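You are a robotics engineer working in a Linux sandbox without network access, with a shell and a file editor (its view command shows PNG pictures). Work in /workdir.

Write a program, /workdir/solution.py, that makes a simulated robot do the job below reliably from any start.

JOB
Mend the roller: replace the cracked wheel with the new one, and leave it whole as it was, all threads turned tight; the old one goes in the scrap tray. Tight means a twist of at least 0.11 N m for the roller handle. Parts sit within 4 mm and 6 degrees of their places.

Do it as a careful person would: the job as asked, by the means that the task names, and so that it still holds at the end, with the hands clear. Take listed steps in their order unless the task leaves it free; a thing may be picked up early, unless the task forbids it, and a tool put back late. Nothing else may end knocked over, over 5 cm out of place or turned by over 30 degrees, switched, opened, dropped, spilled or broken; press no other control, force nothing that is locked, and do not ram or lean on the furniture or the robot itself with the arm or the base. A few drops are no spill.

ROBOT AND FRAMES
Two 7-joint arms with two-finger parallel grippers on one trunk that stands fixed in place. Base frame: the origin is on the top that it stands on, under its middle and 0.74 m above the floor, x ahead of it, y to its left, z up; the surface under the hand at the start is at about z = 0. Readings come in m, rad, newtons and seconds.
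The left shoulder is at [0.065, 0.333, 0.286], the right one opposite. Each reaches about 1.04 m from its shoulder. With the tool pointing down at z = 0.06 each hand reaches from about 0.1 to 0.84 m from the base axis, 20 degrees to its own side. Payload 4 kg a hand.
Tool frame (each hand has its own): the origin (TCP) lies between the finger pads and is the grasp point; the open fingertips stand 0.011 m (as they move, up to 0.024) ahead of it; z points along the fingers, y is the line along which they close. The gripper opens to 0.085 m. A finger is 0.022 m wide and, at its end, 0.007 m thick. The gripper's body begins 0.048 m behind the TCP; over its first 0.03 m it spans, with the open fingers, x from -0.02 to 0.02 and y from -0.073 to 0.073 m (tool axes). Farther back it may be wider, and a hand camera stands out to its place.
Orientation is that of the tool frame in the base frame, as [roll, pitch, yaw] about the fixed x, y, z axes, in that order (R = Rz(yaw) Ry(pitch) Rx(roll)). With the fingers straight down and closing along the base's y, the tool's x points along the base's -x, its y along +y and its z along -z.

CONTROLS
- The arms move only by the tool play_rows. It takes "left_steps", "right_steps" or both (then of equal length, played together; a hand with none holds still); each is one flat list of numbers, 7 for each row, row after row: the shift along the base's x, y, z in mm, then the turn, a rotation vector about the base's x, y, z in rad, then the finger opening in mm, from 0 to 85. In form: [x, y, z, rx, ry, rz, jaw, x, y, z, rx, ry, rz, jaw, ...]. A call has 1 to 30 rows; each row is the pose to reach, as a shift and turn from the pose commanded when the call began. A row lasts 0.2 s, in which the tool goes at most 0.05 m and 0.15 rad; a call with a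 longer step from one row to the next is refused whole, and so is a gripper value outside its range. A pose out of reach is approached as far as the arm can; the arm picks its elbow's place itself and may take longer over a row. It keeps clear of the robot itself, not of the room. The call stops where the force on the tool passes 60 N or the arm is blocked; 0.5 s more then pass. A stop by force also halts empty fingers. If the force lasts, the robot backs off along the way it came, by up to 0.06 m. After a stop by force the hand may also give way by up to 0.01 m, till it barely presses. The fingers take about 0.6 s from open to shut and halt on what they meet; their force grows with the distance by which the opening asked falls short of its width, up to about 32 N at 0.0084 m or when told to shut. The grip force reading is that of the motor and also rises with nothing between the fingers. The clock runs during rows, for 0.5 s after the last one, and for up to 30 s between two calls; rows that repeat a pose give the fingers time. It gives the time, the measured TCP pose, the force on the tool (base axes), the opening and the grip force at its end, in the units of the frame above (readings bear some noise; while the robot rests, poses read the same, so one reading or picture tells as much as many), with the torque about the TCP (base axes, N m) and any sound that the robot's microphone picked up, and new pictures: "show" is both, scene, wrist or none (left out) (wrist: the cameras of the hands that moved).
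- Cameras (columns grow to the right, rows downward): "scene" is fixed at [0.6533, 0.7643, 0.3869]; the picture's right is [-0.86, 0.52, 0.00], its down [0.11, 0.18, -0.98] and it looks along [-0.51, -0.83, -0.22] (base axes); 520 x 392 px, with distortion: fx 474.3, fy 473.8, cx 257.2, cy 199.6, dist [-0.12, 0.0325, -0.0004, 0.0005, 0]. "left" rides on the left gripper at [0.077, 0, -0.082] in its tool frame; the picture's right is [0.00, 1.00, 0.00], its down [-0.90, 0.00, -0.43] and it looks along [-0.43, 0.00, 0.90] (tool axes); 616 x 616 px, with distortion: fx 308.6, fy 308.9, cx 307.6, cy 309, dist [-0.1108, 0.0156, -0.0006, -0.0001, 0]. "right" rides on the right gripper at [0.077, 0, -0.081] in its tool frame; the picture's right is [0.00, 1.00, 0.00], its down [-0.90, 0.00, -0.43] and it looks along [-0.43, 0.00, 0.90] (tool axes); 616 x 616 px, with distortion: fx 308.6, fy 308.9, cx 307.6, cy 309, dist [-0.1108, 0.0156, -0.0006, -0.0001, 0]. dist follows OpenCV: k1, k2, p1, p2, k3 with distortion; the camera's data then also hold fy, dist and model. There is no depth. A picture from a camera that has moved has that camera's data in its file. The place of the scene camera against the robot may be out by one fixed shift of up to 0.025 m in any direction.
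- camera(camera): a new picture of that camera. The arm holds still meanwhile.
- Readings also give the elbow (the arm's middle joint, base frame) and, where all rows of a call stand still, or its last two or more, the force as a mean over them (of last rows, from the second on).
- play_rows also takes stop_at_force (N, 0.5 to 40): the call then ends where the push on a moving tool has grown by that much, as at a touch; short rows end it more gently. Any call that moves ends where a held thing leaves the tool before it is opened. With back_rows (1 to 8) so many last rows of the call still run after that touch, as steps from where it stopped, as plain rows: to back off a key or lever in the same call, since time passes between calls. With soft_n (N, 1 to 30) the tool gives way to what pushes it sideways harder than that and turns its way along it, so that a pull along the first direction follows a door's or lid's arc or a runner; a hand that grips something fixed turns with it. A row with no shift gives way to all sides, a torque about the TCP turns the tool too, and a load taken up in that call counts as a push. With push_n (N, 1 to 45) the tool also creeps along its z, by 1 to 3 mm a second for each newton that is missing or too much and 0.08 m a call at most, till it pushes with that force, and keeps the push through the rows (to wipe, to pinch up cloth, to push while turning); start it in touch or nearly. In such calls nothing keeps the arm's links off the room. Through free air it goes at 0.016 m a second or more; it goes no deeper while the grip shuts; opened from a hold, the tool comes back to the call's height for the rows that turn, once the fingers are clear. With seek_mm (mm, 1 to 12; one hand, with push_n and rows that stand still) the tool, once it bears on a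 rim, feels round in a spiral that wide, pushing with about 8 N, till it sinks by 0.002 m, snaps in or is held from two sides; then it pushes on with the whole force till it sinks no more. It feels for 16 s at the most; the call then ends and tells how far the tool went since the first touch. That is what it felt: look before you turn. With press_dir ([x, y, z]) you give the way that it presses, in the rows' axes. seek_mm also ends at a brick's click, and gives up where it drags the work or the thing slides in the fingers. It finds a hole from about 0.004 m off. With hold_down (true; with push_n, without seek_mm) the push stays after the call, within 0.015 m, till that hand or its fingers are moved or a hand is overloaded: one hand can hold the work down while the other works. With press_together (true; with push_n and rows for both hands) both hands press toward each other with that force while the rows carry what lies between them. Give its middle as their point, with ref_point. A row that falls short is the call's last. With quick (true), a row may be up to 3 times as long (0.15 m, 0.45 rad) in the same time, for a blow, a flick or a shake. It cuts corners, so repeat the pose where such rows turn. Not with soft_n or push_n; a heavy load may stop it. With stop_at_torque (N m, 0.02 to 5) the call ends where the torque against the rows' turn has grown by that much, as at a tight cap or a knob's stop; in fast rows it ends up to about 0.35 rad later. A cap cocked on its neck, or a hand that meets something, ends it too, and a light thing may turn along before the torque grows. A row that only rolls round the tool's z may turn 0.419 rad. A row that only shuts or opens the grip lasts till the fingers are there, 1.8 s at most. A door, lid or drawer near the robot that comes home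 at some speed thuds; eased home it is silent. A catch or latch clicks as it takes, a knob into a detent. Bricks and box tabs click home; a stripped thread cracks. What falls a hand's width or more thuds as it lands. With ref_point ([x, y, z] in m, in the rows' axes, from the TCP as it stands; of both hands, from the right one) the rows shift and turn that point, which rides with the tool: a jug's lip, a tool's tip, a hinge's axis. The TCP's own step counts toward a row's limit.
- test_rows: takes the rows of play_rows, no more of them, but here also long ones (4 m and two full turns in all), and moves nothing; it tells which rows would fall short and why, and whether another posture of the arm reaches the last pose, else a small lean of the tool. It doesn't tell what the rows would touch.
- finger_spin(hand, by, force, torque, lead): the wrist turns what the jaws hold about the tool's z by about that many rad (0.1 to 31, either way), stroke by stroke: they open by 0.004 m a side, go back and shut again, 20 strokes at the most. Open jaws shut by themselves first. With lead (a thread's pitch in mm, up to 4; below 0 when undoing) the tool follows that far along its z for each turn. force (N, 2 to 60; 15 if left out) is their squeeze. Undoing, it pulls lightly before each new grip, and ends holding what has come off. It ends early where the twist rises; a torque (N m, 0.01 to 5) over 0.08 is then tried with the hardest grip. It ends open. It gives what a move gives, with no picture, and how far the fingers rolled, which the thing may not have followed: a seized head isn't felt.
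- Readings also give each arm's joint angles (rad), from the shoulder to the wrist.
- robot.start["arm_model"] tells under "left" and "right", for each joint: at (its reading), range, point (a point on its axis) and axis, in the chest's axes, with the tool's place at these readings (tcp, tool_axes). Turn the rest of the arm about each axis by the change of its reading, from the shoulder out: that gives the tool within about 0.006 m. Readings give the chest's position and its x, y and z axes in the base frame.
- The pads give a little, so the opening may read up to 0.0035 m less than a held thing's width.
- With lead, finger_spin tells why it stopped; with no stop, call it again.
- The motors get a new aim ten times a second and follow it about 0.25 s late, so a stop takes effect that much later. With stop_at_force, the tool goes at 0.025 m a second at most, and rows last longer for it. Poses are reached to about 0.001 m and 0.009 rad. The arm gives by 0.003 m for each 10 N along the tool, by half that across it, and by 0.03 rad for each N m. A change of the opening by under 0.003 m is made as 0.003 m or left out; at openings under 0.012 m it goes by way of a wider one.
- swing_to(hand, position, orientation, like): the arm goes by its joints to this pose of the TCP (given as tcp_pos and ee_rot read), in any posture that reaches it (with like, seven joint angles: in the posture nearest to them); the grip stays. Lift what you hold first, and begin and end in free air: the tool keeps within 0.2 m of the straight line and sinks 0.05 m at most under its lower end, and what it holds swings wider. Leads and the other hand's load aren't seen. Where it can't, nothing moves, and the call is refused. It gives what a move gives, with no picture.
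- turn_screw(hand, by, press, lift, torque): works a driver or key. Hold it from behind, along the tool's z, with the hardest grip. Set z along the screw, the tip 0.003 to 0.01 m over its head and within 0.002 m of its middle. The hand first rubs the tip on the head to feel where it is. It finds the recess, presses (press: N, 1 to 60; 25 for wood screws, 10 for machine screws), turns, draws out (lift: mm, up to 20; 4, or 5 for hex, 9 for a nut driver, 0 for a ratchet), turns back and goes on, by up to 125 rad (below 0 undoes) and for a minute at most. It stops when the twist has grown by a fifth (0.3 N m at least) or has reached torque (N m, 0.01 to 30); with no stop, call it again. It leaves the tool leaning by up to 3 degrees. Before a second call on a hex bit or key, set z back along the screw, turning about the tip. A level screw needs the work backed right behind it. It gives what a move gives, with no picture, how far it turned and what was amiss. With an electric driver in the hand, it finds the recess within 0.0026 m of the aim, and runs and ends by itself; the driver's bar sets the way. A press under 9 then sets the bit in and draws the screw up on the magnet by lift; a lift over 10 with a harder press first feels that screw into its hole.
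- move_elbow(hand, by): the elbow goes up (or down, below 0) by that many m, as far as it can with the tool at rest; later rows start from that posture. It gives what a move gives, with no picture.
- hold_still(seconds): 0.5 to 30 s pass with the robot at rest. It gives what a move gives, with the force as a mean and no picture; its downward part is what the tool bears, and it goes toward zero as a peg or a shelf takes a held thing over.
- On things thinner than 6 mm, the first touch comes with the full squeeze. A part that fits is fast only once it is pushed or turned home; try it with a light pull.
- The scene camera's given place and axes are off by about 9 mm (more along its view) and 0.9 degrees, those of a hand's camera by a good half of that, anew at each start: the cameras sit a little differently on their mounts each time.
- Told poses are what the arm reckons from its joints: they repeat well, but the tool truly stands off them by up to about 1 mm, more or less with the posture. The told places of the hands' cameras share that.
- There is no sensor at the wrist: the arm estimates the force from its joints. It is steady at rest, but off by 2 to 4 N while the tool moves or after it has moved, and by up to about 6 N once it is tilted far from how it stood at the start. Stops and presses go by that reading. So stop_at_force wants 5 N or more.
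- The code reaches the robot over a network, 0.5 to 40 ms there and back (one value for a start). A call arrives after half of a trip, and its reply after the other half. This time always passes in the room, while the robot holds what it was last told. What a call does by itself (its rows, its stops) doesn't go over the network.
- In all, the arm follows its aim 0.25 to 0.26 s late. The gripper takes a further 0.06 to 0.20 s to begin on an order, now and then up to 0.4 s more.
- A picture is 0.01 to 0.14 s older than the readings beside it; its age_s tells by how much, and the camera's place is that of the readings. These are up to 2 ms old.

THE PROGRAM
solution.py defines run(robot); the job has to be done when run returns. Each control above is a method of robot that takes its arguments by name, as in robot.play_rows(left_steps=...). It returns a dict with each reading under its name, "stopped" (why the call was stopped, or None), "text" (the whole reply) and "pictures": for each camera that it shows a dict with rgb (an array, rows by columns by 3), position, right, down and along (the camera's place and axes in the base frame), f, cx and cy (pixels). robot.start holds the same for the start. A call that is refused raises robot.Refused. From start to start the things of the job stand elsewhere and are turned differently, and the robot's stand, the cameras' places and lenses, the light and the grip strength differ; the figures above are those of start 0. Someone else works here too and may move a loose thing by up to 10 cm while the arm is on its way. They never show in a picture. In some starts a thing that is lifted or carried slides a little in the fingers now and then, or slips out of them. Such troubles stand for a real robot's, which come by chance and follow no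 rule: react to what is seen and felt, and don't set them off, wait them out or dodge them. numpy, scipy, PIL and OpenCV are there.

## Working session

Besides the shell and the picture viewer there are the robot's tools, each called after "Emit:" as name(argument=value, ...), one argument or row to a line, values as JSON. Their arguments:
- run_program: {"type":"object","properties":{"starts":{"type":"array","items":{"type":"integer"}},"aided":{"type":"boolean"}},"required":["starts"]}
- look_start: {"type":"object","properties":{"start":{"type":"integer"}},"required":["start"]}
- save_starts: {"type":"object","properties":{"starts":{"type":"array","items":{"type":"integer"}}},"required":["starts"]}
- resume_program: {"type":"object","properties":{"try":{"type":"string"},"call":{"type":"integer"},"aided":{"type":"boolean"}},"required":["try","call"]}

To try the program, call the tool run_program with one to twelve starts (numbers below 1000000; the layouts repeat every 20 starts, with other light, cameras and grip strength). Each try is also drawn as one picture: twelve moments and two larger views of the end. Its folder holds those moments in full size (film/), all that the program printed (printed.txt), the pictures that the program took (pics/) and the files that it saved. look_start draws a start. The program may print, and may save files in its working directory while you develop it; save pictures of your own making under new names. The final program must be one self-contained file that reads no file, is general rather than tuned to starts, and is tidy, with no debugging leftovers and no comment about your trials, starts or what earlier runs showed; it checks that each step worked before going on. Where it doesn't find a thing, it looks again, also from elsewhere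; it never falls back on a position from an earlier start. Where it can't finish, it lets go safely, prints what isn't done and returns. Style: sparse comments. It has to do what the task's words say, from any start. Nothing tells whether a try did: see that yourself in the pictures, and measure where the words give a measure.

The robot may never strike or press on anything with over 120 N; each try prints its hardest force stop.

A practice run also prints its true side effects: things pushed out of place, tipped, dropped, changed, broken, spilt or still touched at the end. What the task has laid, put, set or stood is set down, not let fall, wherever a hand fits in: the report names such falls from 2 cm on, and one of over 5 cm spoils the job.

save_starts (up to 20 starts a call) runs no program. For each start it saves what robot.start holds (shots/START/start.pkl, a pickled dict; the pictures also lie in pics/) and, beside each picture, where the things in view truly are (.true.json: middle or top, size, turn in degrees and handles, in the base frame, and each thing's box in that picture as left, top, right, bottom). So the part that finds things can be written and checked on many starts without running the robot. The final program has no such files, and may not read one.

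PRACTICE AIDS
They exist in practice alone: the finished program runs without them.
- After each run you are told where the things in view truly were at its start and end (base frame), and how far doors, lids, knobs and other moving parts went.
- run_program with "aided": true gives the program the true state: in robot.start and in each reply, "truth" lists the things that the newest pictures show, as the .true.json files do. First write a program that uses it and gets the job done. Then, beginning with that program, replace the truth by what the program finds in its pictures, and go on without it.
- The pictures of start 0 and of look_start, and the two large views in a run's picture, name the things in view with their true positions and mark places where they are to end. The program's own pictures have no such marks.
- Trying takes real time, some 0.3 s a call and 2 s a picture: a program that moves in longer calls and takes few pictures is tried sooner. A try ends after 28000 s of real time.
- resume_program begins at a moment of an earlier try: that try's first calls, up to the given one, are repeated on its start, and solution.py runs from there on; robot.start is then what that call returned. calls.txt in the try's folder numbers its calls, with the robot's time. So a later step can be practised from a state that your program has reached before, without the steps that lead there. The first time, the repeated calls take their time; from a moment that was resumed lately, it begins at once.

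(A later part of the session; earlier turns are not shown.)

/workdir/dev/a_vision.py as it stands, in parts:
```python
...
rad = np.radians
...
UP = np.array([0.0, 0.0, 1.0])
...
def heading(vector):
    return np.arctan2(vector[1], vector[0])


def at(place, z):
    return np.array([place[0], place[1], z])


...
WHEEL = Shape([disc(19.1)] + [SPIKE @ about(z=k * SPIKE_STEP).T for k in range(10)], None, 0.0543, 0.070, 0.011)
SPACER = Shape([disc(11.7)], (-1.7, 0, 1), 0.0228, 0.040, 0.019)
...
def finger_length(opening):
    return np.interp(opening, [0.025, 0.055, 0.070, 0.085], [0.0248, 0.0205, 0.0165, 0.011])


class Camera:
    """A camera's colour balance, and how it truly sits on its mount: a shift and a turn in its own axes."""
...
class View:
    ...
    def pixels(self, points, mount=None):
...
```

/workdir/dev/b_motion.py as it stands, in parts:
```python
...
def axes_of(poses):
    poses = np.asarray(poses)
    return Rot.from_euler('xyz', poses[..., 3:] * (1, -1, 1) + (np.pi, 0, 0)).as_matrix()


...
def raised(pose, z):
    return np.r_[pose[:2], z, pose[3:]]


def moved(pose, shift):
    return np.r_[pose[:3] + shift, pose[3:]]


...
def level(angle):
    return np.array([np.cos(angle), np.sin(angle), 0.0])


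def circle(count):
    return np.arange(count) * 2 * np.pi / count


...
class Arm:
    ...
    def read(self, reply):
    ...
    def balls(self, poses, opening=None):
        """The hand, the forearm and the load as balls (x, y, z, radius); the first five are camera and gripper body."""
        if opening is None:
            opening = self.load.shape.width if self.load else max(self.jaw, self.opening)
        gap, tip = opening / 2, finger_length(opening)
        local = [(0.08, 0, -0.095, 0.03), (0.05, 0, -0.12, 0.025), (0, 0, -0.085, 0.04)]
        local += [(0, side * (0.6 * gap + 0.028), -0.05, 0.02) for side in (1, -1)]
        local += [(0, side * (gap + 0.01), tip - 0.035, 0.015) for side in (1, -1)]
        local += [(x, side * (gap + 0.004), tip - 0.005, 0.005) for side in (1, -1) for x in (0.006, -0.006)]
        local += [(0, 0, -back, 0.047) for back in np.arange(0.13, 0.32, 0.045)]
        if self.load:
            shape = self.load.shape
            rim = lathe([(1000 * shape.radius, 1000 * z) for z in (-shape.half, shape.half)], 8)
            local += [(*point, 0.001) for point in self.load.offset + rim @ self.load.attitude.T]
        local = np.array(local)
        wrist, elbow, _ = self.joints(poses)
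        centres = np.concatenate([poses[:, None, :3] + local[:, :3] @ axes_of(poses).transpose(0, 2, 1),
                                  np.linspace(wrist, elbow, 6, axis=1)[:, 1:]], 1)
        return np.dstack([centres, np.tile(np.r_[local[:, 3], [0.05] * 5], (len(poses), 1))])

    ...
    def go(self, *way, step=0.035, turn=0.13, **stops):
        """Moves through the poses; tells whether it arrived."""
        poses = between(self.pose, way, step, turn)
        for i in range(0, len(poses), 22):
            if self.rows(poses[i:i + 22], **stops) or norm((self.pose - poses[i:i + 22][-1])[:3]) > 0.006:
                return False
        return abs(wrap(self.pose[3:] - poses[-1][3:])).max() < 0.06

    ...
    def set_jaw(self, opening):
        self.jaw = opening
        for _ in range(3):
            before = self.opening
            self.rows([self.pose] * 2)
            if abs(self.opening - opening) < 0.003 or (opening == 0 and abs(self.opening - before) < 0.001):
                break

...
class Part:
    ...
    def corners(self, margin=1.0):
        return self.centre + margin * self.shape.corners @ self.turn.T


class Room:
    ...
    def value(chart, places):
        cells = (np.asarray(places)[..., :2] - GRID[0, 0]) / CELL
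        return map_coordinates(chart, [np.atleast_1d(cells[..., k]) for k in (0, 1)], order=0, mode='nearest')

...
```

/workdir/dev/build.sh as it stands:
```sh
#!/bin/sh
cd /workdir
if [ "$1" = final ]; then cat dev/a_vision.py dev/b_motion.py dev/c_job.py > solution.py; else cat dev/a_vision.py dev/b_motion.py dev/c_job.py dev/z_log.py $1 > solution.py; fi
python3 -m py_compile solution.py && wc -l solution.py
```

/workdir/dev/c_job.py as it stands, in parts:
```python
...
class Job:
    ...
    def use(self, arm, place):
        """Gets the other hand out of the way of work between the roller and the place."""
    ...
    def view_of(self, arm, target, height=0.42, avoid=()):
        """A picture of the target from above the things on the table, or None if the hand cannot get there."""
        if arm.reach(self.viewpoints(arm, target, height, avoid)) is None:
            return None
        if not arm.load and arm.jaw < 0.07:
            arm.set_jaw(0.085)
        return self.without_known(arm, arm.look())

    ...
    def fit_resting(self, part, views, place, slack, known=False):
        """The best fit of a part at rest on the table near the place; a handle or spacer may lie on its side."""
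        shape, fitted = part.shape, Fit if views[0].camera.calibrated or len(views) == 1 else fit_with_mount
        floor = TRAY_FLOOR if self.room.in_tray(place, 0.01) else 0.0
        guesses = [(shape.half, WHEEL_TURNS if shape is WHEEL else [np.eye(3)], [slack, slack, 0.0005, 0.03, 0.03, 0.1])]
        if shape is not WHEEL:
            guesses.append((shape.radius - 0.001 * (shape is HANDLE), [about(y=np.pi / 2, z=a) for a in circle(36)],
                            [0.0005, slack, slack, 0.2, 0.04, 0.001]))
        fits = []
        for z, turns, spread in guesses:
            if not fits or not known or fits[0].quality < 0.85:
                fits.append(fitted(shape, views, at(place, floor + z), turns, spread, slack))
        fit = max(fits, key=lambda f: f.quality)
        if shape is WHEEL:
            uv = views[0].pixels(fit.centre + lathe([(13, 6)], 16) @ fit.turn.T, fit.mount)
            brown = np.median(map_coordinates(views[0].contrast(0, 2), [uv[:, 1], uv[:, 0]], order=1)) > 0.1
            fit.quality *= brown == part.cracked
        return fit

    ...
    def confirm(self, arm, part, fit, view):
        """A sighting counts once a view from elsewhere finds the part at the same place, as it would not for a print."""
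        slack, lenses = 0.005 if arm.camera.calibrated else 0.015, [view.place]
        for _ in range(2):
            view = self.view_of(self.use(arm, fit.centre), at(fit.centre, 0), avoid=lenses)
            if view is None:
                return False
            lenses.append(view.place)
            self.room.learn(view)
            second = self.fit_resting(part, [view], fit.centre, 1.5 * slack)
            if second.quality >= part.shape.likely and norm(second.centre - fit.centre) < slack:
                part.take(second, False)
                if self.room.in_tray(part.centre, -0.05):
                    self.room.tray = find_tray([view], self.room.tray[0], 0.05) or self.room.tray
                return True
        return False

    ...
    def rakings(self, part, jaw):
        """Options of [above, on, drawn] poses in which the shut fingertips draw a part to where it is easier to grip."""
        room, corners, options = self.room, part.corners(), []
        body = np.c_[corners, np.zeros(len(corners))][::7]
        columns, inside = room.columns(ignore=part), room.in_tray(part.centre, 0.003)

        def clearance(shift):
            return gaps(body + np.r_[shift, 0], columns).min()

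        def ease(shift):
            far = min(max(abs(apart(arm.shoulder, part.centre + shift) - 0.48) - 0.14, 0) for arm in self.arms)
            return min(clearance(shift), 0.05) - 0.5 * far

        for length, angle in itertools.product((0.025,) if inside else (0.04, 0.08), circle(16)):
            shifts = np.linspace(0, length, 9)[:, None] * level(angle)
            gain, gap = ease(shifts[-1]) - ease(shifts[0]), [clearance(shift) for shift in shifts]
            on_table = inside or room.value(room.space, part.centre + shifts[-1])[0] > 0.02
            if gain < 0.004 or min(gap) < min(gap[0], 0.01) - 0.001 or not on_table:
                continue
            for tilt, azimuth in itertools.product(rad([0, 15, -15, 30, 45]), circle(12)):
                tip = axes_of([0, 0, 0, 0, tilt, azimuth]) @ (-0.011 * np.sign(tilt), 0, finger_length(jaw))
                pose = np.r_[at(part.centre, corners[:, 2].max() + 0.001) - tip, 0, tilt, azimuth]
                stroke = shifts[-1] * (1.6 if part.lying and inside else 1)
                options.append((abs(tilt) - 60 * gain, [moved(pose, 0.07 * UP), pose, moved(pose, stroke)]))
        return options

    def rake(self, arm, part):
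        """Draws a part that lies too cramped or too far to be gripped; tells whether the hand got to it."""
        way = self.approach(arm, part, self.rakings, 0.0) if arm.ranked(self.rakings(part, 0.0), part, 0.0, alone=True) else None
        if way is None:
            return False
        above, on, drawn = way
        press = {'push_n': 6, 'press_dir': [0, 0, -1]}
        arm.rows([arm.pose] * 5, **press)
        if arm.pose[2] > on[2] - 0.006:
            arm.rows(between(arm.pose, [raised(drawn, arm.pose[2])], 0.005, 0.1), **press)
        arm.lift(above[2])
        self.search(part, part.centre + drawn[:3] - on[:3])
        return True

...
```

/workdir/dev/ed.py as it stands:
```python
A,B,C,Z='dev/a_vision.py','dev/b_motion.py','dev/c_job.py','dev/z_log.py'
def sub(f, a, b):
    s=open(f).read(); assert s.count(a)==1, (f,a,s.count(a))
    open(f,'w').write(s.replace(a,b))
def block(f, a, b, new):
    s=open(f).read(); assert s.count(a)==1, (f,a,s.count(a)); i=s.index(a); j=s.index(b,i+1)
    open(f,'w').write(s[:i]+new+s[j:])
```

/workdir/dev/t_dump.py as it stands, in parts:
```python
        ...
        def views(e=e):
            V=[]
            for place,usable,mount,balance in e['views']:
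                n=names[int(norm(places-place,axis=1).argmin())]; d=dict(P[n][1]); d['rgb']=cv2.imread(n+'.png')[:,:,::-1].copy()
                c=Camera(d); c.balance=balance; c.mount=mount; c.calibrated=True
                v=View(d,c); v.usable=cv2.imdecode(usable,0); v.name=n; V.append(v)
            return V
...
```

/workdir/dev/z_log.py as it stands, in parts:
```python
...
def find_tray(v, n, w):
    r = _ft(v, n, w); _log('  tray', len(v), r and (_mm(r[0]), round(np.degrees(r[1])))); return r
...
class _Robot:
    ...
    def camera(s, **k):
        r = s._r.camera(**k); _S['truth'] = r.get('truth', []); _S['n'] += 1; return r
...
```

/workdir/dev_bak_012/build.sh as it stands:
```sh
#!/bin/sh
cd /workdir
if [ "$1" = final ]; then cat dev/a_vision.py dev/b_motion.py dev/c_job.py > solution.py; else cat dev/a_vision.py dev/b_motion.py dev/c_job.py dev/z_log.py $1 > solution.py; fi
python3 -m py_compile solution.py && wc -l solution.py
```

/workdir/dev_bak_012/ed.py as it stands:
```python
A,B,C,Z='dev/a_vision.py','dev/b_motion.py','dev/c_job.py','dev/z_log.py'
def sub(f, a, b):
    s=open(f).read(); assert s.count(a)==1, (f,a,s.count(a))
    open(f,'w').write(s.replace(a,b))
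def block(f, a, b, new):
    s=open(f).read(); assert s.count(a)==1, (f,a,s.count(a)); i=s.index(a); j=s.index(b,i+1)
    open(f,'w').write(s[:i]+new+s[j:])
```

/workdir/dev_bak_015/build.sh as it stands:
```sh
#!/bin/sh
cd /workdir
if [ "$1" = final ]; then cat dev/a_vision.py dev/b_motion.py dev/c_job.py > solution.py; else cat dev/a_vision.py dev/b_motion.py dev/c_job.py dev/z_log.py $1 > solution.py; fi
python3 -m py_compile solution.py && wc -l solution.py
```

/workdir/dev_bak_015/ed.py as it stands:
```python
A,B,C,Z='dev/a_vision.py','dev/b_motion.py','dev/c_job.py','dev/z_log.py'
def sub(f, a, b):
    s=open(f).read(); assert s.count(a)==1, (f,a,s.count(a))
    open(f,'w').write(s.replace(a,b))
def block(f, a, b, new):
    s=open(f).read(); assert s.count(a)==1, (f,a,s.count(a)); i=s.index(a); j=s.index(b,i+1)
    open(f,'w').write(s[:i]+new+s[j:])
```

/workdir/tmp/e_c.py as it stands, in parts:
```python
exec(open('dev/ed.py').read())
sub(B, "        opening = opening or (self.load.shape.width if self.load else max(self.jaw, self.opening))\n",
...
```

```bash
cd /workdir && f() { awk -v a=$2 -v b=$3 '$1>=a && $1<=b' runs/018_start$1/log.txt | grep -v "fit axle\|SEARCH" | sed 's/stopped in row \([0-9]*\).*\[\] /STOP /; s/ q=\[.*//' | cut -c1-130; }; f 21 715 812 | grep -v "c=0.[0-4].*33[0-9]\.\|32[0-9]\.[0-9]\]"; echo; f 26 262 355 | grep -v "33[0-9]\.[0-9]\]\|32[0-9]\.[0-9]\]"
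```

```text
 716.1   reach l 180 c=0.73 [254.8, 214.4, 113.4] [-0.1, -15.2, 30.3]
 716.8   fit rest spacer 1 [257.2, 216.0, 15.5] yaw 12.6 tilt 85.5 q=0.63 | T spacer [257.0, 215.0, 10.0] 3 0
 718.6   reach l 180 c=0.43 [253.7, 214.3, 125.2] [-0.2, -14.9, 29.8]
 719.3   fit rest spacer 1 [257.4, 216.4, 15.6] yaw 13.1 tilt 88.6 q=0.69 | T spacer [257.0, 215.0, 10.0] 3 0
 721.0   reach l 240 c=0.44 [253.6, 214.3, 125.3] [0.2, -15.2, 29.9]
 721.9   grip 0.0 [253.6, 214.3, 125.3] [0.2, -15.2, 29.9]
 736.6   fit rest spacer 1 [257.7, 216.2, 10.0] yaw 0.0 tilt 0.0 q=0.71 | T spacer [257.0, 215.0, 10.0] 3 0
 740.0   fit rest spacer 1 [258.7, 216.8, 15.7] yaw -8.3 tilt 89.3 q=0.79 | T spacer [257.0, 215.0, 10.0] 3 0
 743.6   fit rest spacer 1 [257.2, 216.2, 10.0] yaw -0.4 tilt 0.1 q=0.76 | T spacer [257.0, 215.0, 10.0] 3 0
 743.6   tray 1 ([222.0, 172.0], 90)
 743.6 RAKE ['left', 'spacer']
 749.7   reach l 180 c=0.65 [253.1, 214.8, 113.1] [0.2, -15.1, 29.8]
 750.4   fit rest spacer 1 [257.1, 215.9, 15.5] yaw 17.7 tilt 85.7 q=0.69 | T spacer [257.0, 215.0, 10.0] 3 0
 752.2   reach l 180 c=0.37 [254.1, 212.8, 125.3] [0.0, -14.9, 30.2]
 752.9   fit rest spacer 1 [257.5, 216.3, 15.6] yaw 12.8 tilt 89.0 q=0.71 | T spacer [257.0, 215.0, 10.0] 3 0
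 754.6   reach l 180 c=0.39 [253.7, 214.4, 125.3] [0.0, -14.9, 30.2]
 755.6   grip 0.0 [253.7, 214.3, 125.3] [0.0, -14.9, 30.2]
 768.0   reach l 168 c=0.12 [182.9, 215.1, 319.8] [0.2, 14.9, -29.9]
 770.2   fit rest spacer 1 [257.7, 216.2, 10.0] yaw -0.0 tilt 0.0 q=0.71 | T spacer [257.0, 215.0, 10.0] 3 0
 773.6   fit rest spacer 1 [257.4, 215.6, 10.0] yaw -0.1 tilt 0.2 q=0.76 | T spacer [257.0, 215.0, 10.0] 3 0
 773.6   tray 1 ([232.0, 180.0], 90)
 773.6 RAKE ['left', 'spacer']
 779.5   reach l 180 c=0.35 [253.5, 213.9, 113.4] [0.1, -15.0, 30.0]
 780.3   fit rest spacer 1 [257.2, 215.9, 15.5] yaw -17.9 tilt 85.9 q=0.67 | T spacer [257.0, 215.0, 10.0] 3 0
 782.9   reach l 240 c=0.25 [253.1, 215.0, 126.1] [0.1, -15.0, -0.2]
 783.6   fit rest spacer 1 [256.3, 215.8, 10.0] yaw -0.0 tilt 0.1 q=0.67 | T spacer [257.0, 215.0, 10.0] 3 0
 786.1   reach l 180 c=0.30 [253.1, 213.6, 112.7] [0.1, -15.4, 30.3]
 786.8   fit rest spacer 1 [257.4, 215.9, 15.5] yaw 12.6 tilt 85.5 q=0.65 | T spacer [257.0, 215.0, 10.0] 3 0
 789.4   reach l 180 c=0.25 [252.5, 215.8, 125.4] [-0.0, -14.9, 0.0]
 790.1   fit rest spacer 1 [256.3, 215.8, 10.0] yaw 0.1 tilt 0.2 q=0.67 | T spacer [257.0, 215.0, 10.0] 3 0
 791.3   grip 0.0 [252.6, 215.8, 125.5] [-0.0, -14.8, 0.1]
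 805.3   fit rest spacer 1 [257.6, 216.3, 10.0] yaw -0.0 tilt 0.1 q=0.71 | T spacer [257.0, 215.0, 10.0] 3 0
 808.7   fit rest spacer 1 [258.6, 216.8, 15.7] yaw 12.4 tilt 89.0 q=0.79 | T spacer [257.0, 215.0, 10.0] 3 0

 266.0   fit rest handle 1 [294.4, 35.5, 13.9] yaw -0.6 tilt 89.0 q=0.95 | T roller  [294.0, 37.0, 14.0] 16 90
 269.6   fit rest handle 1 [294.5, 35.6, 13.9] yaw -0.4 tilt 89.3 q=0.67 | T roller  [294.0, 37.0, 14.0] 16 90
 269.6   tray 1 ([280.0, -30.0], 0)
 269.6 RAKE ['right', 'handle']
 275.6   reach r 720 c=-1.89 [294.7, 31.7, 126.9] [0.1, -14.9, 89.9]
 276.3   fit rest handle 1 [294.5, 36.5, 13.7] yaw -0.4 tilt 89.8 q=0.91 | T roller  [294.0, 37.0, 14.0] 16 90
 279.0   reach r 780 c=-1.92 [294.2, 32.0, 126.7] [0.2, -15.3, 90.4]
 279.9   grip 0.0 [294.3, 32.0, 126.8] [0.2, -15.3, 90.4]
 295.9   fit rest handle 1 [314.9, 37.4, 13.8] yaw -10.2 tilt 89.5 q=0.89 | T roller  [314.0, 39.0, 14.0] 10 93
 299.0   fit rest handle 1 [315.1, 37.9, 13.8] yaw -10.2 tilt 89.5 q=0.93 | T roller  [314.0, 39.0, 14.0] 10 93
 299.0   tray 1 ([280.0, -30.0], 0)
 299.0 RAKE ['right', 'handle']
 309.7   reach r 900 c=-2.03 [314.9, 33.7, 126.8] [-0.2, -15.2, 89.9]
 310.4   fit rest handle 1 [314.2, 39.2, 13.8] yaw -10.8 tilt 85.6 q=0.98 | T roller  [314.0, 39.0, 14.0] 10 93
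 313.1   reach r 900 c=-2.12 [314.9, 35.1, 128.8] [0.3, -15.0, 90.0]
 314.0   grip 0.0 [314.8, 35.1, 128.8] [0.3, -15.0, 90.0]
 325.8   fit rest handle 1 [316.5, 36.8, 13.9] yaw -10.3 tilt 89.3 q=0.67 | T roller  [314.0, 39.0, 14.0] 10 93
 329.9   fit rest handle 1 [314.7, 37.8, 13.8] yaw -10.1 tilt 89.2 q=0.86 | T roller  [314.0, 39.0, 14.0] 10 93
 329.9   tray 1 ([282.0, -30.0], 0)
 329.9 RAKE ['right', 'handle']
 335.4   reach r 840 c=-1.91 [314.4, 32.9, 126.0] [0.1, -14.7, 89.7]
 336.1   fit rest handle 1 [314.1, 39.1, 13.8] yaw -10.9 tilt 85.6 q=0.97 | T roller  [314.0, 39.0, 14.0] 10 93
 338.7   reach r 840 c=-2.03 [315.0, 35.1, 129.5] [0.1, -15.1, 90.3]
 339.6   grip 0.0 [315.0, 35.0, 129.5] [0.1, -15.1, 90.3]
 351.6   fit rest handle 1 [314.7, 37.5, 13.8] yaw -10.2 tilt 88.7 q=0.84 | T roller  [314.0, 39.0, 14.0] 10 93
```

```bash
cd /workdir && cat > tmp/e_d.py <<'EOF'
exec(open('dev/ed.py').read())
block(C, "        for length, angle in itertools.product((0.025,)", "    def rake(self, arm, part):", '''        lengths, lead, tilts = (0.025,) if inside else (0.04, 0.08), 0.006, (0, 15, -15, 30, 45)
        if part.lying:
            lengths, lead, tilts = (0.032,), -0.008, (0,)
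        for length, angle in itertools.product(lengths, circle(16)):
            shifts = np.linspace(0, length, 9)[:, None] * level(angle)
            gain, gap = ease(shifts[-1]) - ease(shifts[0]), [clearance(shift) for shift in shifts]
            on_table = inside or room.value(room.space, part.centre + shifts[-1])[0] > 0.02
            if gain < 0.004 or min(gap) < min(gap[0], 0.01) - 0.001 or not on_table:
                continue
            for tilt, azimuth in itertools.product(rad(tilts), angle + circle(2 if part.lying else 12)):
                tip = axes_of([0, 0, 0, 0, tilt, azimuth]) @ (-0.011 * np.sign(tilt), 0, finger_length(jaw))
                pose = np.r_[at(part.centre + lead * level(angle), corners[:, 2].max() + 0.001) - tip, 0, tilt, azimuth]
                options.append((abs(tilt) - 100 * gain, [moved(pose, 0.07 * UP), pose, moved(pose, shifts[-1])]))
        return options

''')
sub(C, "        fit = max(fits, key=lambda f: f.quality)\n        if shape is WHEEL:", "        fit = max(fits, key=lambda f: f.quality - 0.15 * (shape is SPACER and f.tilt > 1))\n        if shape is WHEEL:")
sub(C, '''        slack, lenses = 0.005 if arm.camera.calibrated else 0.015, [view.place]
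        for _ in range(2):
            view = self.view_of(self.use(arm, fit.centre), at(fit.centre, 0), avoid=lenses)
            if view is None:
                return False
            lenses.append(view.place)
''', '''        slack, views = 0.005 if arm.camera.calibrated else 0.015, [view]
        for _ in range(2):
            view = self.view_of(self.use(arm, fit.centre), at(fit.centre, 0), avoid=[view.place for view in views])
            if view is None:
                return False
            views.append(view)
''')
sub(C, "find_tray([view], self.room.tray[0], 0.05)", "find_tray(views, self.room.tray[0], 0.05)")
EOF
python3 tmp/e_d.py; dev/build.sh dev/z_rake.py
```

```text
1677 solution.py
```

Emit:
run_program(
  starts=[21,27,32],
  aided=true,
)

```text
start 21: the program ran to its end; ended at 912 s after 644 calls; force stops 0; side effects: none; picture: runs/019_start21/film.png
truly, at the start (base frame, m): wheel middle [0.198, -0.05, 0.09], turned -90.0 degrees; spacer middle [0.198, -0.05, 0.102], turned -90.0 degrees; wheel middle [0.198, -0.05, 0.114], turned -90.0 degrees; spacer middle [0.198, -0.05, 0.126], turned -90.0 degrees; wheel middle [0.181, -0.189, 0.006], turned 82.0 degrees; spacer middle [0.198, -0.05, 0.149], turned -90.0 degrees; wheel middle [0.198, -0.05, 0.161], turned -90.0 degrees; spacer middle [0.198, -0.05, 0.173], turned -90.0 degrees; wheel middle [0.198, -0.05, 0.185], turned -90.0 degrees; roller handle middle [0.198, -0.05, 0.229], turned -90.0 degrees; cracked wheel middle [0.198, -0.05, 0.138], turned -90.0 degrees; scrap tray top [0.218, 0.17, 0.004], turned -90.0 degrees; dough roller axle middle [0.198, -0.05, 0.107], turned -90.0 degrees; leaflet middle [0.561, -0.383, 0.133], turned -74.0 degrees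; scrap tray middle [0.218, 0.17, 0.013], turned -90.0 degrees
truly, at the end (base frame, m): wheel middle [0.198, -0.05, 0.09], turned -89.0 degrees; spacer middle [0.198, -0.05, 0.102], turned -89.0 degrees; wheel middle [0.198, -0.05, 0.114], turned -89.0 degrees; spacer middle [0.198, -0.05, 0.126], turned -89.0 degrees; wheel middle [0.181, -0.189, 0.006], turned 82.0 degrees; spacer middle [0.198, -0.05, 0.15], turned -89.0 degrees; wheel middle [0.198, -0.05, 0.162], turned -89.0 degrees; spacer middle [0.36, -0.051, 0.006], turned -108.0 degrees; wheel middle [0.312, -0.179, 0.006], turned -132.0 degrees; roller handle middle [0.186, -0.134, 0.014], turned -89.0 degrees; cracked wheel middle [0.198, -0.05, 0.138], turned -89.0 degrees; scrap tray top [0.219, 0.168, 0.004], turned -90.0 degrees; dough roller axle middle [0.198, -0.05, 0.107], turned -89.0 degrees; leaflet middle [0.561, -0.383, 0.133], turned -74.0 degrees; scrap tray middle [0.219, 0.168, 0.013], turned -90.0 degrees
wheel in corner ok [213.9, 136.8, 9.9] rakes 1 t 226..322
handle by tray ok [303.8, 188.4, 13.8] rakes 1 t 322..468
handle in tray ok [191.9, 144.6, 17.8] rakes 1 t 468..674
handle by holder FAIL the handle is out of reach t 674..714 [186.5, -133.9, 13.8]
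the fingers met something above the spacer; looking again
the fingers met something above the spacer; looking again
the fingers met something above the spacer; looking again
spacer in corner ok [239.9, 123.9, 10.0] rakes 1 t 714..908
The roller is mended and the cracked wheel lies in the scrap tray.
END sim 912 cpu 79 pics 73

start 27: the program ran to its end; ended at 882 s after 677 calls; force stops 0; side effects: none; picture: runs/019_start27/film.png
truly, at the start (base frame, m): wheel middle [0.5, -0.052, 0.09], turned 0.0 degrees; spacer middle [0.5, -0.052, 0.102], turned 0.0 degrees; wheel middle [0.5, -0.052, 0.114], turned 0.0 degrees; spacer middle [0.5, -0.052, 0.126], turned 0.0 degrees; wheel middle [0.511, 0.058, 0.006], turned 113.0 degrees; spacer middle [0.5, -0.052, 0.149], turned 0.0 degrees; wheel middle [0.5, -0.052, 0.161], turned 0.0 degrees; spacer middle [0.5, -0.052, 0.173], turned 0.0 degrees; wheel middle [0.5, -0.052, 0.185], turned 0.0 degrees; roller handle middle [0.5, -0.052, 0.229], turned 0.0 degrees; cracked wheel middle [0.5, -0.052, 0.138], turned 0.0 degrees; scrap tray top [0.28, -0.032, 0.004], turned 0.0 degrees; dough roller axle middle [0.5, -0.052, 0.107], turned 0.0 degrees; scrap tray middle [0.28, -0.032, 0.013], turned 0.0 degrees
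truly, at the end (base frame, m): wheel middle [0.5, -0.052, 0.09], turned 41.0 degrees; spacer middle [0.5, -0.052, 0.102], turned 41.0 degrees; wheel middle [0.5, -0.052, 0.114], turned 103.0 degrees; spacer middle [0.5, -0.052, 0.126], turned 103.0 degrees; wheel middle [0.511, 0.058, 0.006], turned 113.0 degrees; spacer middle [0.5, -0.052, 0.15], turned 82.0 degrees; wheel middle [0.5, -0.052, 0.162], turned 64.0 degrees; spacer middle [0.391, -0.178, 0.006], turned 74.0 degrees; wheel middle [0.567, -0.194, 0.006], turned -48.0 degrees; roller handle middle [0.52, -0.14, 0.013], turned 102.0 degrees; cracked wheel middle [0.5, -0.052, 0.138], turned 82.0 degrees; scrap tray top [0.28, -0.032, 0.004], turned 0.0 degrees; dough roller axle middle [0.5, -0.052, 0.107], turned 0.0 degrees; scrap tray middle [0.28, -0.032, 0.013], turned 0.0 degrees
wheel in corner ok [311.9, -6.9, 9.9] rakes 1 t 231..319
handle by tray ok [261.5, 45.4, 13.8] rakes 2 t 319..461
handle in tray ok [269.3, -52.5, 17.9] rakes 1 t 461..616
the fingers met something above the handle; looking again
the fingers met something above the handle; looking again
handle by holder FAIL the handle is out of reach t 616..750 [520.3, -138.7, 13.8]
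spacer in corner ok [329.9, -63.2, 10.0] rakes 1 t 750..878
The roller is mended and the cracked wheel lies in the scrap tray.
END sim 882 cpu 60 pics 78

start 32: the program ran to its end; ended at 927 s after 713 calls; force stops 0; side effects: none; picture: runs/019_start32/film.png
truly, at the start (base frame, m): wheel middle [0.2, 0.052, 0.09], turned 180.0 degrees; spacer middle [0.2, 0.052, 0.102], turned 180.0 degrees; wheel middle [0.2, 0.052, 0.114], turned 180.0 degrees; spacer middle [0.2, 0.052, 0.126], turned 180.0 degrees; wheel middle [0.246, -0.058, 0.006], turned -113.0 degrees; spacer middle [0.2, 0.052, 0.149], turned 180.0 degrees; wheel middle [0.2, 0.052, 0.161], turned 180.0 degrees; spacer middle [0.2, 0.052, 0.173], turned 180.0 degrees; wheel middle [0.2, 0.052, 0.185], turned 180.0 degrees; roller handle middle [0.2, 0.052, 0.229], turned 180.0 degrees; cracked wheel middle [0.2, 0.052, 0.138], turned 180.0 degrees; scrap tray top [0.42, 0.032, 0.004], turned 180.0 degrees; dough roller axle middle [0.2, 0.052, 0.107], turned 180.0 degrees; scrap tray middle [0.42, 0.032, 0.013], turned 180.0 degrees
truly, at the end (base frame, m): wheel middle [0.201, 0.052, 0.09], turned -173.0 degrees; spacer middle [0.201, 0.052, 0.102], turned -173.0 degrees; wheel middle [0.201, 0.052, 0.114], turned -166.0 degrees; spacer middle [0.2, 0.052, 0.126], turned -157.0 degrees; wheel middle [0.246, -0.058, 0.006], turned -113.0 degrees; spacer middle [0.201, 0.052, 0.15], turned -136.0 degrees; wheel middle [0.103, 0.034, 0.006], turned 132.0 degrees; spacer middle [0.329, 0.206, 0.006], turned -143.0 degrees; wheel middle [0.329, -0.162, 0.006], turned 96.0 degrees; roller handle middle [0.273, 0.085, 0.014], turned -145.0 degrees; cracked wheel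 middle [0.2, 0.052, 0.138], turned -156.0 degrees; scrap tray top [0.421, 0.03, 0.004], turned -179.0 degrees; dough roller axle middle [0.2, 0.052, 0.107], turned 180.0 degrees; scrap tray middle [0.421, 0.03, 0.013], turned -179.0 degrees
the wheel was not gripped squarely; looking again
wheel in corner ok [451.0, 11.5, 9.9] rakes 1 t 212..400
handle by tray ok [398.2, -75.9, 13.8] rakes 0 t 400..491
handle in tray ok [399.1, 68.3, 17.9] rakes 1 t 491..637
the fingers met something above the handle; looking again
the fingers met something above the handle; looking again
the fingers met something above the handle; looking again
the fingers met something above the handle; looking again
the fingers met something above the handle; looking again
the fingers met something above the handle; looking again
the fingers met something above the handle; looking again
handle by holder FAIL the handle went astray too often t 637..837 [272.6, 84.5, 13.8]
spacer in corner ok [374.3, -3.7, 10.0] rakes 1 t 837..923
The roller is mended and the cracked wheel lies in the scrap tray.
END sim 927 cpu 77 pics 85
```

```bash
cd /workdir && f() { awk -v a=$2 -v b=$3 '$1>=a && $1<=b' runs/019_start$1/log.txt | grep -v "fit axle\|SEARCH" | sed 's/stopped in row \([0-9]*\).*\[\] /STOP /; s/ q=\[.*//' | cut -c1-130; }; f 32 212 400 | grep -v "33[0-9]\.[0-9]\]\|32[0-9]\.[0-9]\]" | head -40; echo; f 32 660 730 | grep -v "33[0-9]\.[0-9]\]\|32[0-9]\.[0-9]\]"; echo; f 27 640 750 | grep -v "33[0-9]\.[0-9]\]\|32[0-9]\.[0-9]\]"
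```

```text
 212.7 CYCLE wheel in corner
 217.7   reach r 70 c=0.00 [328.3, -162.7, 96.6] [-0.0, -0.3, 60.0]
 218.4   fit rest wheel 1 [326.4, -161.4, 5.3] yaw -11.7 tilt 1.8 q=0.97 | T wheel [328.0, -162.0, 6.0] -12 0
 220.2   reach r 70 c=0.00 [326.4, -160.8, 95.4] [0.1, 0.3, 60.6]
 226.8   grip 54.5 [326.3, -161.1, 21.3] [-0.0, -0.2, 60.5]
 232.4   reach r 12 c=0.93 [451.2, 11.2, 200.1] [0.0, 0.1, 0.1]
 239.7 RECOVER ['wheel']
 243.4   fit rest wheel 1 [451.1, 11.5, 10.0] yaw -1.1 tilt 0.2 q=0.63 | T wheel [452.0, 11.0, 10.0] -1 0
 247.1   fit rest wheel 1 [451.0, 11.5, 9.9] yaw -0.1 tilt 0.2 q=0.86 | T wheel [452.0, 11.0, 10.0] -1 0
 247.1   tray 2 ([420.0, 32.0], 0)
 247.1 RAKE ['right', 'wheel']
 250.4   reach l 114 c=2.60 [475.9, 408.3, 419.9] [-0.0, -0.1, -127.6]
 254.4   reach r 180 c=-0.40 [447.6, 15.2, 112.6] [0.3, 0.1, 14.9]
 255.1   fit rest wheel 1 [450.3, 11.5, 9.7] yaw -0.2 tilt 1.3 q=0.55 | T wheel [452.0, 11.0, 10.0] -1 0
 257.0   reach r 180 c=-0.47 [446.5, 16.3, 112.4] [-0.1, -0.2, 14.9]
 257.9   grip 0.0 [446.5, 16.3, 112.4] [-0.1, -0.2, 14.9]
 270.8   fit rest wheel 1 [436.0, 26.9, 9.9] yaw -0.0 tilt 0.0 q=0.58 | T wheel [436.0, 26.0, 10.0] 0 0
 274.4   fit rest wheel 1 [435.8, 25.7, 9.9] yaw 0.7 tilt 0.5 q=0.61 | T wheel [436.0, 26.0, 10.0] 0 0
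 274.4   tray 2 ([420.0, 30.0], 0)
 278.9   reach r 70 c=1.90 [435.9, 25.9, 100.9] [-0.4, -0.1, 36.6]
 279.6   fit rest wheel 1 [435.0, 27.0, 9.3] yaw -0.0 tilt 2.8 q=0.79 | T wheel [436.0, 26.0, 10.0] 0 0
 281.3   reach r 70 c=1.86 [435.3, 26.7, 100.3] [0.2, 0.1, 36.1]
 287.5   grip 20.4 [435.5, 28.0, 27.7] [-0.3, 0.1, 35.7]
 289.2 RECOVER ['wheel']
 294.5   fit rest wheel 1 [406.1, 14.7, 9.9] yaw -13.6 tilt 0.1 q=0.82 | T wheel [407.0, 14.0, 10.0] -14 0
 298.1   fit rest wheel 1 [405.9, 14.1, 10.0] yaw -14.1 tilt 0.4 q=0.46 | T wheel [407.0, 14.0, 10.0] -14 0
 298.1   tray 2 ([422.0, 28.0], 0)
 302.4   reach r 70 c=2.76 [408.6, 18.1, 102.2] [0.2, -14.9, 57.9]
 303.2   fit rest wheel 1 [405.3, 14.1, 9.3] yaw -13.6 tilt 1.8 q=0.91 | T wheel [407.0, 14.0, 10.0] -14 0
 303.2   reach r 70 NONE
 309.7   reach r 114 c=0.82 [378.6, -389.7, 419.8] [-0.0, -0.1, 127.5]
 315.7   reach l 70 c=1.88 [405.0, 13.3, 101.4] [0.0, 0.1, -121.6]
 319.8   reach l 9 c=1.09 [404.8, 13.1, 101.1] [0.1, 0.4, -47.0]
 325.5   reach l 9 c=1.88 [404.7, 13.6, 121.2] [0.3, -0.3, -184.4]
 329.6   reach l 9 c=0.84 [404.6, 13.3, 201.3] [0.1, -0.0, -121.8]
 330.3   fit rest wheel 4 [407.3, 15.1, 10.0] yaw -14.2 tilt 0.3 q=0.72 | T wheel [407.0, 14.0, 10.0] -14 0
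 346.7   reach l 70 c=1.80 [407.4, 15.3, 99.9] [-0.2, -0.0, -86.0]
 352.9   grip 54.5 [407.1, 14.9, 25.6] [0.2, 0.2, -86.0]
 354.0 SET_DOWN ['left', 'right']
 357.9   reach l 1008 c=1.01 [360.0, -130.6, 249.9] [-0.3, 0.1, -90.0]

 665.5 RECOVER ['handle']
 670.0   fit rest handle 1 [272.3, 85.6, 13.9] yaw -16.1 tilt 89.1 q=1.00 | T roller  [273.0, 85.0, 14.0] -1 90
 673.2   fit rest handle 1 [272.6, 85.3, 13.8] yaw -15.7 tilt 88.9 q=1.00 | T roller  [273.0, 85.0, 14.0] -1 90
 673.2 RAKE ['right', 'handle']
 677.8   straightened [ 0.7  0.8 -1.1  0.8  0.7  1.8  0.8] [ 1.   0.7 -0.   0.8  0.   1.7  1.1] [375.4, 150.1, 340.3] [0.0, -0.2, 
 682.2   reach r 16 c=-0.69 [273.3, 78.0, 123.6] [0.1, 0.1, 89.6]
 682.9   fit rest handle 1 [271.8, 84.7, 13.2] yaw -16.1 tilt 88.7 q=0.94 | T roller  [273.0, 85.0, 14.0] -1 90
 685.3   reach r 16 c=0.43 [275.5, 76.9, 124.0] [-0.1, 0.1, 112.7]
 686.2   grip 0.0 [275.5, 76.9, 124.1] [-0.1, 0.1, 112.6]
 688.6   ! r STOP [276.0, 78.9, 82.7] [0.5, 0.1, 112.3] o=0.0 f [2.1, 0.7, 0.4]
 689.6   ! r STOP [276.2, 79.0, 82.2] [0.2, 0.1, 112.2] o=0.0 f [2.0, 3.4, 1.7]
 689.6 RECOVER ['handle']
 692.3   ! r STOP [271.8, 61.6, 98.3] [2.8, -7.3, 111.0] o=0.0 f [4.1, 2.6, -6.5]
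 693.7   ! r STOP [268.7, 48.7, 100.3] [7.0, -14.5, 110.5] o=0.0 f [-0.6, -1.3, 1.7]
 700.0   fit rest handle 1 [272.5, 85.0, 13.8] yaw -16.1 tilt 89.1 q=1.00 | T roller  [273.0, 85.0, 14.0] -1 90
 703.6   fit rest handle 1 [272.6, 84.5, 13.8] yaw -16.1 tilt 89.5 q=0.90 | T roller  [273.0, 85.0, 14.0] -1 90
 703.6 RAKE ['right', 'handle']
 708.2   reach r 16 c=-0.62 [273.1, 76.5, 124.8] [-0.1, -0.0, 90.0]
 708.9   fit rest handle 1 [271.9, 84.7, 13.2] yaw -16.2 tilt 88.8 q=0.95 | T roller  [273.0, 85.0, 14.0] -1 90
 711.4   reach r 16 c=0.43 [275.0, 77.3, 125.4] [0.4, -0.1, 112.4]
 712.3   grip 0.0 [275.0, 77.4, 125.3] [0.4, -0.1, 112.4]
 714.3   ! r STOP [276.1, 77.7, 83.1] [0.2, 0.1, 112.8] o=0.0 f [-1.3, 0.9, 1.4]
 715.3   ! r STOP [275.9, 77.5, 83.0] [0.3, 0.1, 112.8] o=0.0 f [0.7, 1.8, 2.8]
 715.3 RECOVER ['handle']
 721.5   fit rest handle 1 [272.2, 85.4, 13.8] yaw -16.0 tilt 89.2 q=1.00 | T roller  [273.0, 85.0, 14.0] -1 90
 725.1   fit rest handle 1 [272.5, 84.6, 13.8] yaw -16.1 tilt 89.7 q=0.91 | T roller  [273.0, 85.0, 14.0] -1 90
 725.1 RAKE ['right', 'handle']
 729.5   reach r 16 c=-0.62 [272.2, 76.3, 124.8] [-0.1, -0.0, 89.9]

 648.3 RECOVER ['handle']
 652.3   fit rest handle 1 [488.8, -133.6, 13.9] yaw 10.6 tilt 89.4 q=0.93 | T roller  [488.0, -135.0, 14.0] -6 90
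 656.0   fit rest handle 1 [488.5, -133.8, 13.9] yaw 10.8 tilt 89.6 q=0.97 | T roller  [488.0, -135.0, 14.0] -6 90
 656.0 RAKE ['right', 'handle']
 660.6   reach r 16 c=-0.12 [480.8, -133.9, 124.9] [0.1, -0.2, -0.1]
 661.3   fit rest handle 1 [488.1, -134.0, 13.4] yaw 10.8 tilt 88.8 q=0.82 | T roller  [488.0, -135.0, 14.0] -6 90
 663.3   reach r 16 c=-0.14 [480.1, -134.5, 124.0] [0.1, -0.1, -0.0]
 664.2   grip 0.0 [480.1, -134.5, 124.1] [0.1, -0.1, -0.0]
 666.5   ! r STOP [479.7, -133.7, 81.1] [0.2, -0.0, 0.0] o=0.0 f [-0.3, -1.3, 0.6]
 667.5   ! r STOP [479.7, -133.7, 80.4] [0.5, 0.4, 0.1] o=0.0 f [-0.2, -2.3, 2.4]
 667.5 RECOVER ['handle']
 673.9   fit rest handle 1 [488.2, -133.5, 13.8] yaw 10.5 tilt 88.8 q=0.78 | T roller  [488.0, -135.0, 14.0] -6 90
 677.6   fit rest handle 1 [488.4, -133.7, 13.9] yaw 10.8 tilt 89.3 q=1.00 | T roller  [488.0, -135.0, 14.0] -6 90
 677.6 RAKE ['right', 'handle']
 682.1   reach r 16 c=-0.12 [480.9, -133.8, 124.8] [-0.0, -0.3, 0.0]
 682.9   fit rest handle 1 [488.0, -134.1, 13.4] yaw 10.7 tilt 88.8 q=0.77 | T roller  [488.0, -135.0, 14.0] -6 90
 685.0   reach r 14 c=-0.13 [479.5, -133.8, 124.6] [-0.1, 0.3, -0.0]
 685.9   grip 0.0 [479.5, -133.8, 124.5] [-0.1, 0.3, -0.0]
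 688.3   ! r STOP [480.5, -134.2, 78.7] [0.3, -0.0, 0.0] o=0.0 f [1.2, -0.5, 2.9]
 700.0   fit rest handle 1 [488.9, -133.5, 13.9] yaw 10.6 tilt 89.0 q=0.82 | T roller  [488.0, -135.0, 14.0] -6 90
 703.8   fit rest handle 1 [488.5, -133.7, 13.9] yaw 10.7 tilt 89.6 q=0.98 | T roller  [488.0, -135.0, 14.0] -6 90
 703.8 RAKE ['right', 'handle']
 708.4   reach r 16 c=-0.11 [481.0, -134.4, 125.0] [-0.1, 0.2, 0.2]
 709.1   fit rest handle 1 [488.2, -134.1, 13.5] yaw 10.8 tilt 89.3 q=0.76 | T roller  [488.0, -135.0, 14.0] -6 90
 711.0   reach r 14 c=-0.14 [480.0, -133.5, 124.2] [0.1, -0.2, 0.2]
 712.0   grip 0.0 [480.0, -133.6, 124.3] [0.1, -0.2, 0.2]
 714.3   ! r STOP [480.7, -133.9, 79.8] [0.6, 0.2, -0.2] o=0.0 f [0.7, -0.6, 0.7]
 715.4   ! r STOP [480.5, -134.2, 79.4] [0.4, 0.4, -0.2] o=0.0 f [1.5, -1.4, 1.2]
 715.4 RECOVER ['handle']
 721.9   fit rest handle 1 [488.5, -133.8, 13.8] yaw 10.6 tilt 88.9 q=0.88 | T roller  [488.0, -135.0, 14.0] -6 90
 725.5   fit rest handle 1 [488.6, -133.6, 13.9] yaw 10.8 tilt 89.4 q=0.97 | T roller  [488.0, -135.0, 14.0] -6 90
 725.5 RAKE ['right', 'handle']
 730.0   reach r 16 c=-0.11 [481.1, -133.9, 125.0] [-0.1, -0.1, 0.2]
 730.8   fit rest handle 1 [488.1, -134.1, 13.3] yaw 10.8 tilt 89.1 q=0.74 | T roller  [488.0, -135.0, 14.0] -6 90
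 732.7   reach r 14 c=-0.14 [480.3, -134.1, 124.2] [0.0, -0.1, 0.2]
 733.6   grip 0.0 [480.3, -134.1, 124.3] [0.0, -0.1, 0.2]
 746.7   fit rest handle 1 [520.3, -138.2, 13.8] yaw 10.7 tilt 88.9 q=0.88 | T roller  [520.0, -140.0, 13.0] -6 92
```

View /workdir/runs/019_start32/film.png

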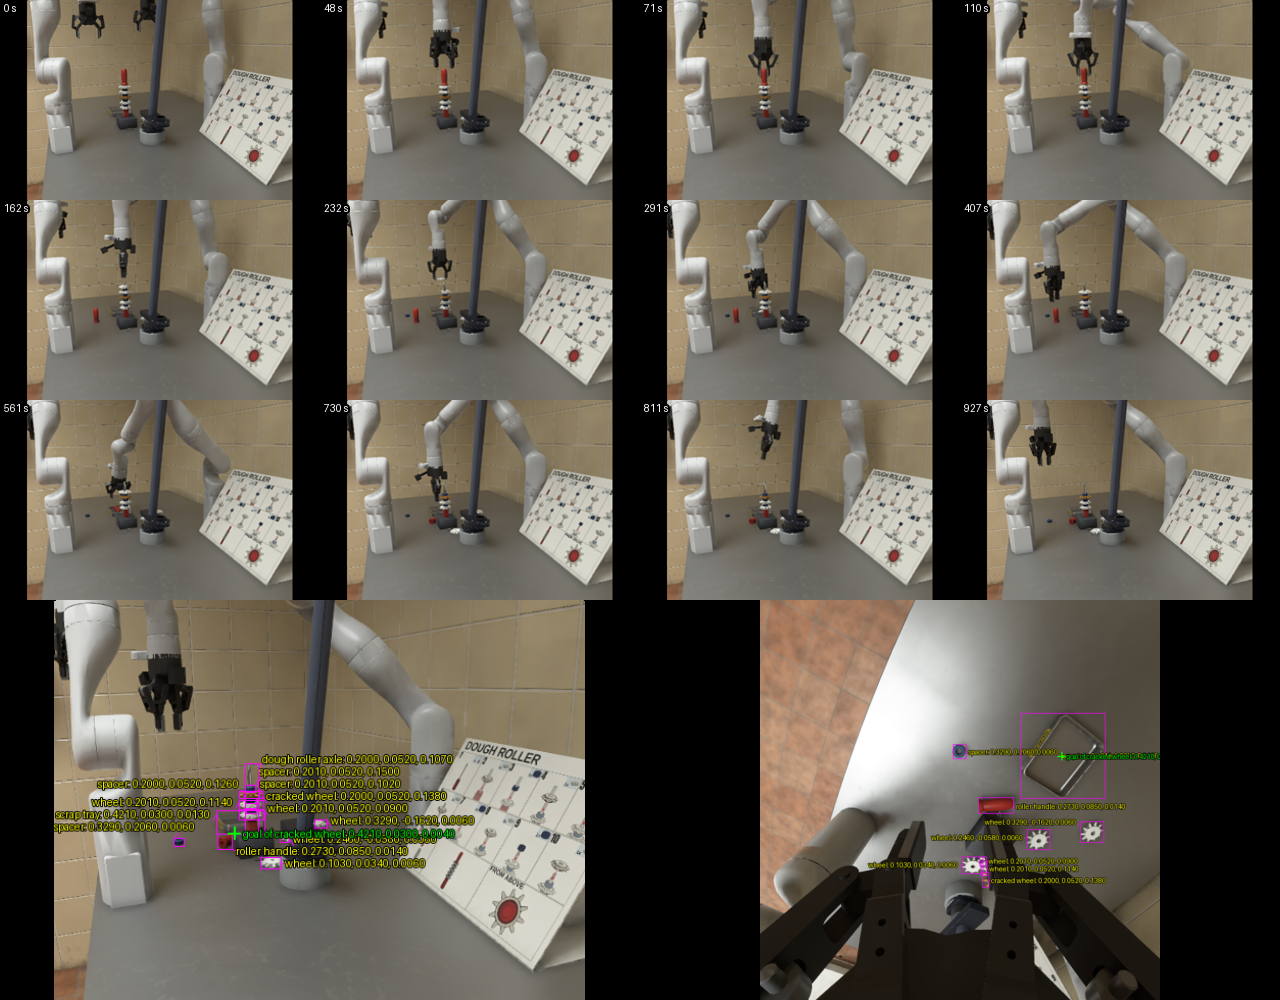

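```bash
cd /workdir && cat > tmp/e_e.py <<'EOF'
exec(open('dev/ed.py').read())
sub(B, "        local += [(0, side * (gap + 0.01), tip - 0.035, 0.015) for side in (1, -1)]\n",
"        local += [(0, side * (0.2 * gap + 0.048), -0.063 - 0.55 * gap, 0.016) for side in (1, -1)]\n        local += [(0, side * (gap + 0.01), tip - 0.035, 0.015) for side in (1, -1)]\n")
EOF
python3 tmp/e_e.py; cat > dev/z_body.py <<'EOF'


def _mend(self):
    arm = self.arms[0]; ims = []
    cam = self.robot.start['pictures']['scene']; c = np.array(cam['position']); along = np.array(cam['along'])
    spot = c + 0.55 * along; face = heading(-along)
    for jaw, az in ((0.0, face), (0.085, face), (0.054, face), (0.0, face - np.pi / 2)):
        arm.jaw = jaw
        p = np.r_[spot[0], spot[1], 0.17, 0, 0, az]
        arm.go(raised(p, 0.35)) if not ims else None
        arm.go(p); arm.set_jaw(jaw)
        pic = self.robot.camera(camera='scene')['pictures']['scene']; v = View(pic, Camera(pic))
        im = cv2.resize(pic['rgb'], None, fx=2.5, fy=2.5, interpolation=cv2.INTER_CUBIC)
        for b in arm.balls(arm.pose[None])[0]:
            u = v.pixels(b[:3]) * 2.5; r = b[3] * pic['f'] / ((b[:3] - c) @ along) * 2.5
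            cv2.circle(im, (int(u[0]), int(u[1])), int(r), (0, 255, 0), 1)
        u = v.pixels(arm.pose[:3]) * 2.5; ims.append(im[100:800, int(u[0]) - 230:int(u[0]) + 230])
    cv2.imwrite('body.png', np.hstack(ims)[:, :, ::-1])
Job.mend = _mend
Job.withdraw = lambda s: None
EOF
dev/build.sh dev/z_body.py
```

```text
1633 solution.py
```

Emit:
run_program(
  starts=[0],
  aided=true,
)

```text
start 0: the program ran to its end; ended at 18 s after 14 calls; force stops 0; side effects: none; picture: runs/020_start0/film.png
truly, at the start (base frame, m): wheel middle [0.2, 0.052, 0.09], turned 180.0 degrees; spacer middle [0.2, 0.052, 0.102], turned 180.0 degrees; wheel middle [0.2, 0.052, 0.114], turned 180.0 degrees; spacer middle [0.2, 0.052, 0.126], turned 180.0 degrees; wheel middle [0.293, -0.047, 0.006], turned 76.0 degrees; spacer middle [0.2, 0.052, 0.149], turned 180.0 degrees; wheel middle [0.2, 0.052, 0.161], turned 180.0 degrees; spacer middle [0.2, 0.052, 0.173], turned 180.0 degrees; wheel middle [0.2, 0.052, 0.185], turned 180.0 degrees; roller handle middle [0.2, 0.052, 0.229], turned 180.0 degrees; cracked wheel middle [0.2, 0.052, 0.138], turned 180.0 degrees; scrap tray top [0.42, 0.032, 0.004], turned 180.0 degrees; dough roller axle middle [0.2, 0.052, 0.107], turned 180.0 degrees; scrap tray middle [0.42, 0.032, 0.013], turned 180.0 degrees
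truly, at the end (base frame, m): wheel middle [0.2, 0.052, 0.09], turned 180.0 degrees; wheel middle [0.2, 0.052, 0.114], turned 180.0 degrees; wheel middle [0.293, -0.047, 0.006], turned 76.0 degrees; wheel middle [0.2, 0.052, 0.161], turned 180.0 degrees; wheel middle [0.2, 0.052, 0.185], turned 180.0 degrees; roller handle middle [0.2, 0.052, 0.229], turned 180.0 degrees; cracked wheel middle [0.2, 0.052, 0.138], turned 180.0 degrees; scrap tray top [0.42, 0.032, 0.004], turned 180.0 degrees; scrap tray middle [0.42, 0.032, 0.013], turned 180.0 degrees; dough roller axle middle [0.2, 0.052, 0.107], turned 180.0 degrees
The roller is mended and the cracked wheel lies in the scrap tray.
END sim 18 cpu 0 pics 4
```

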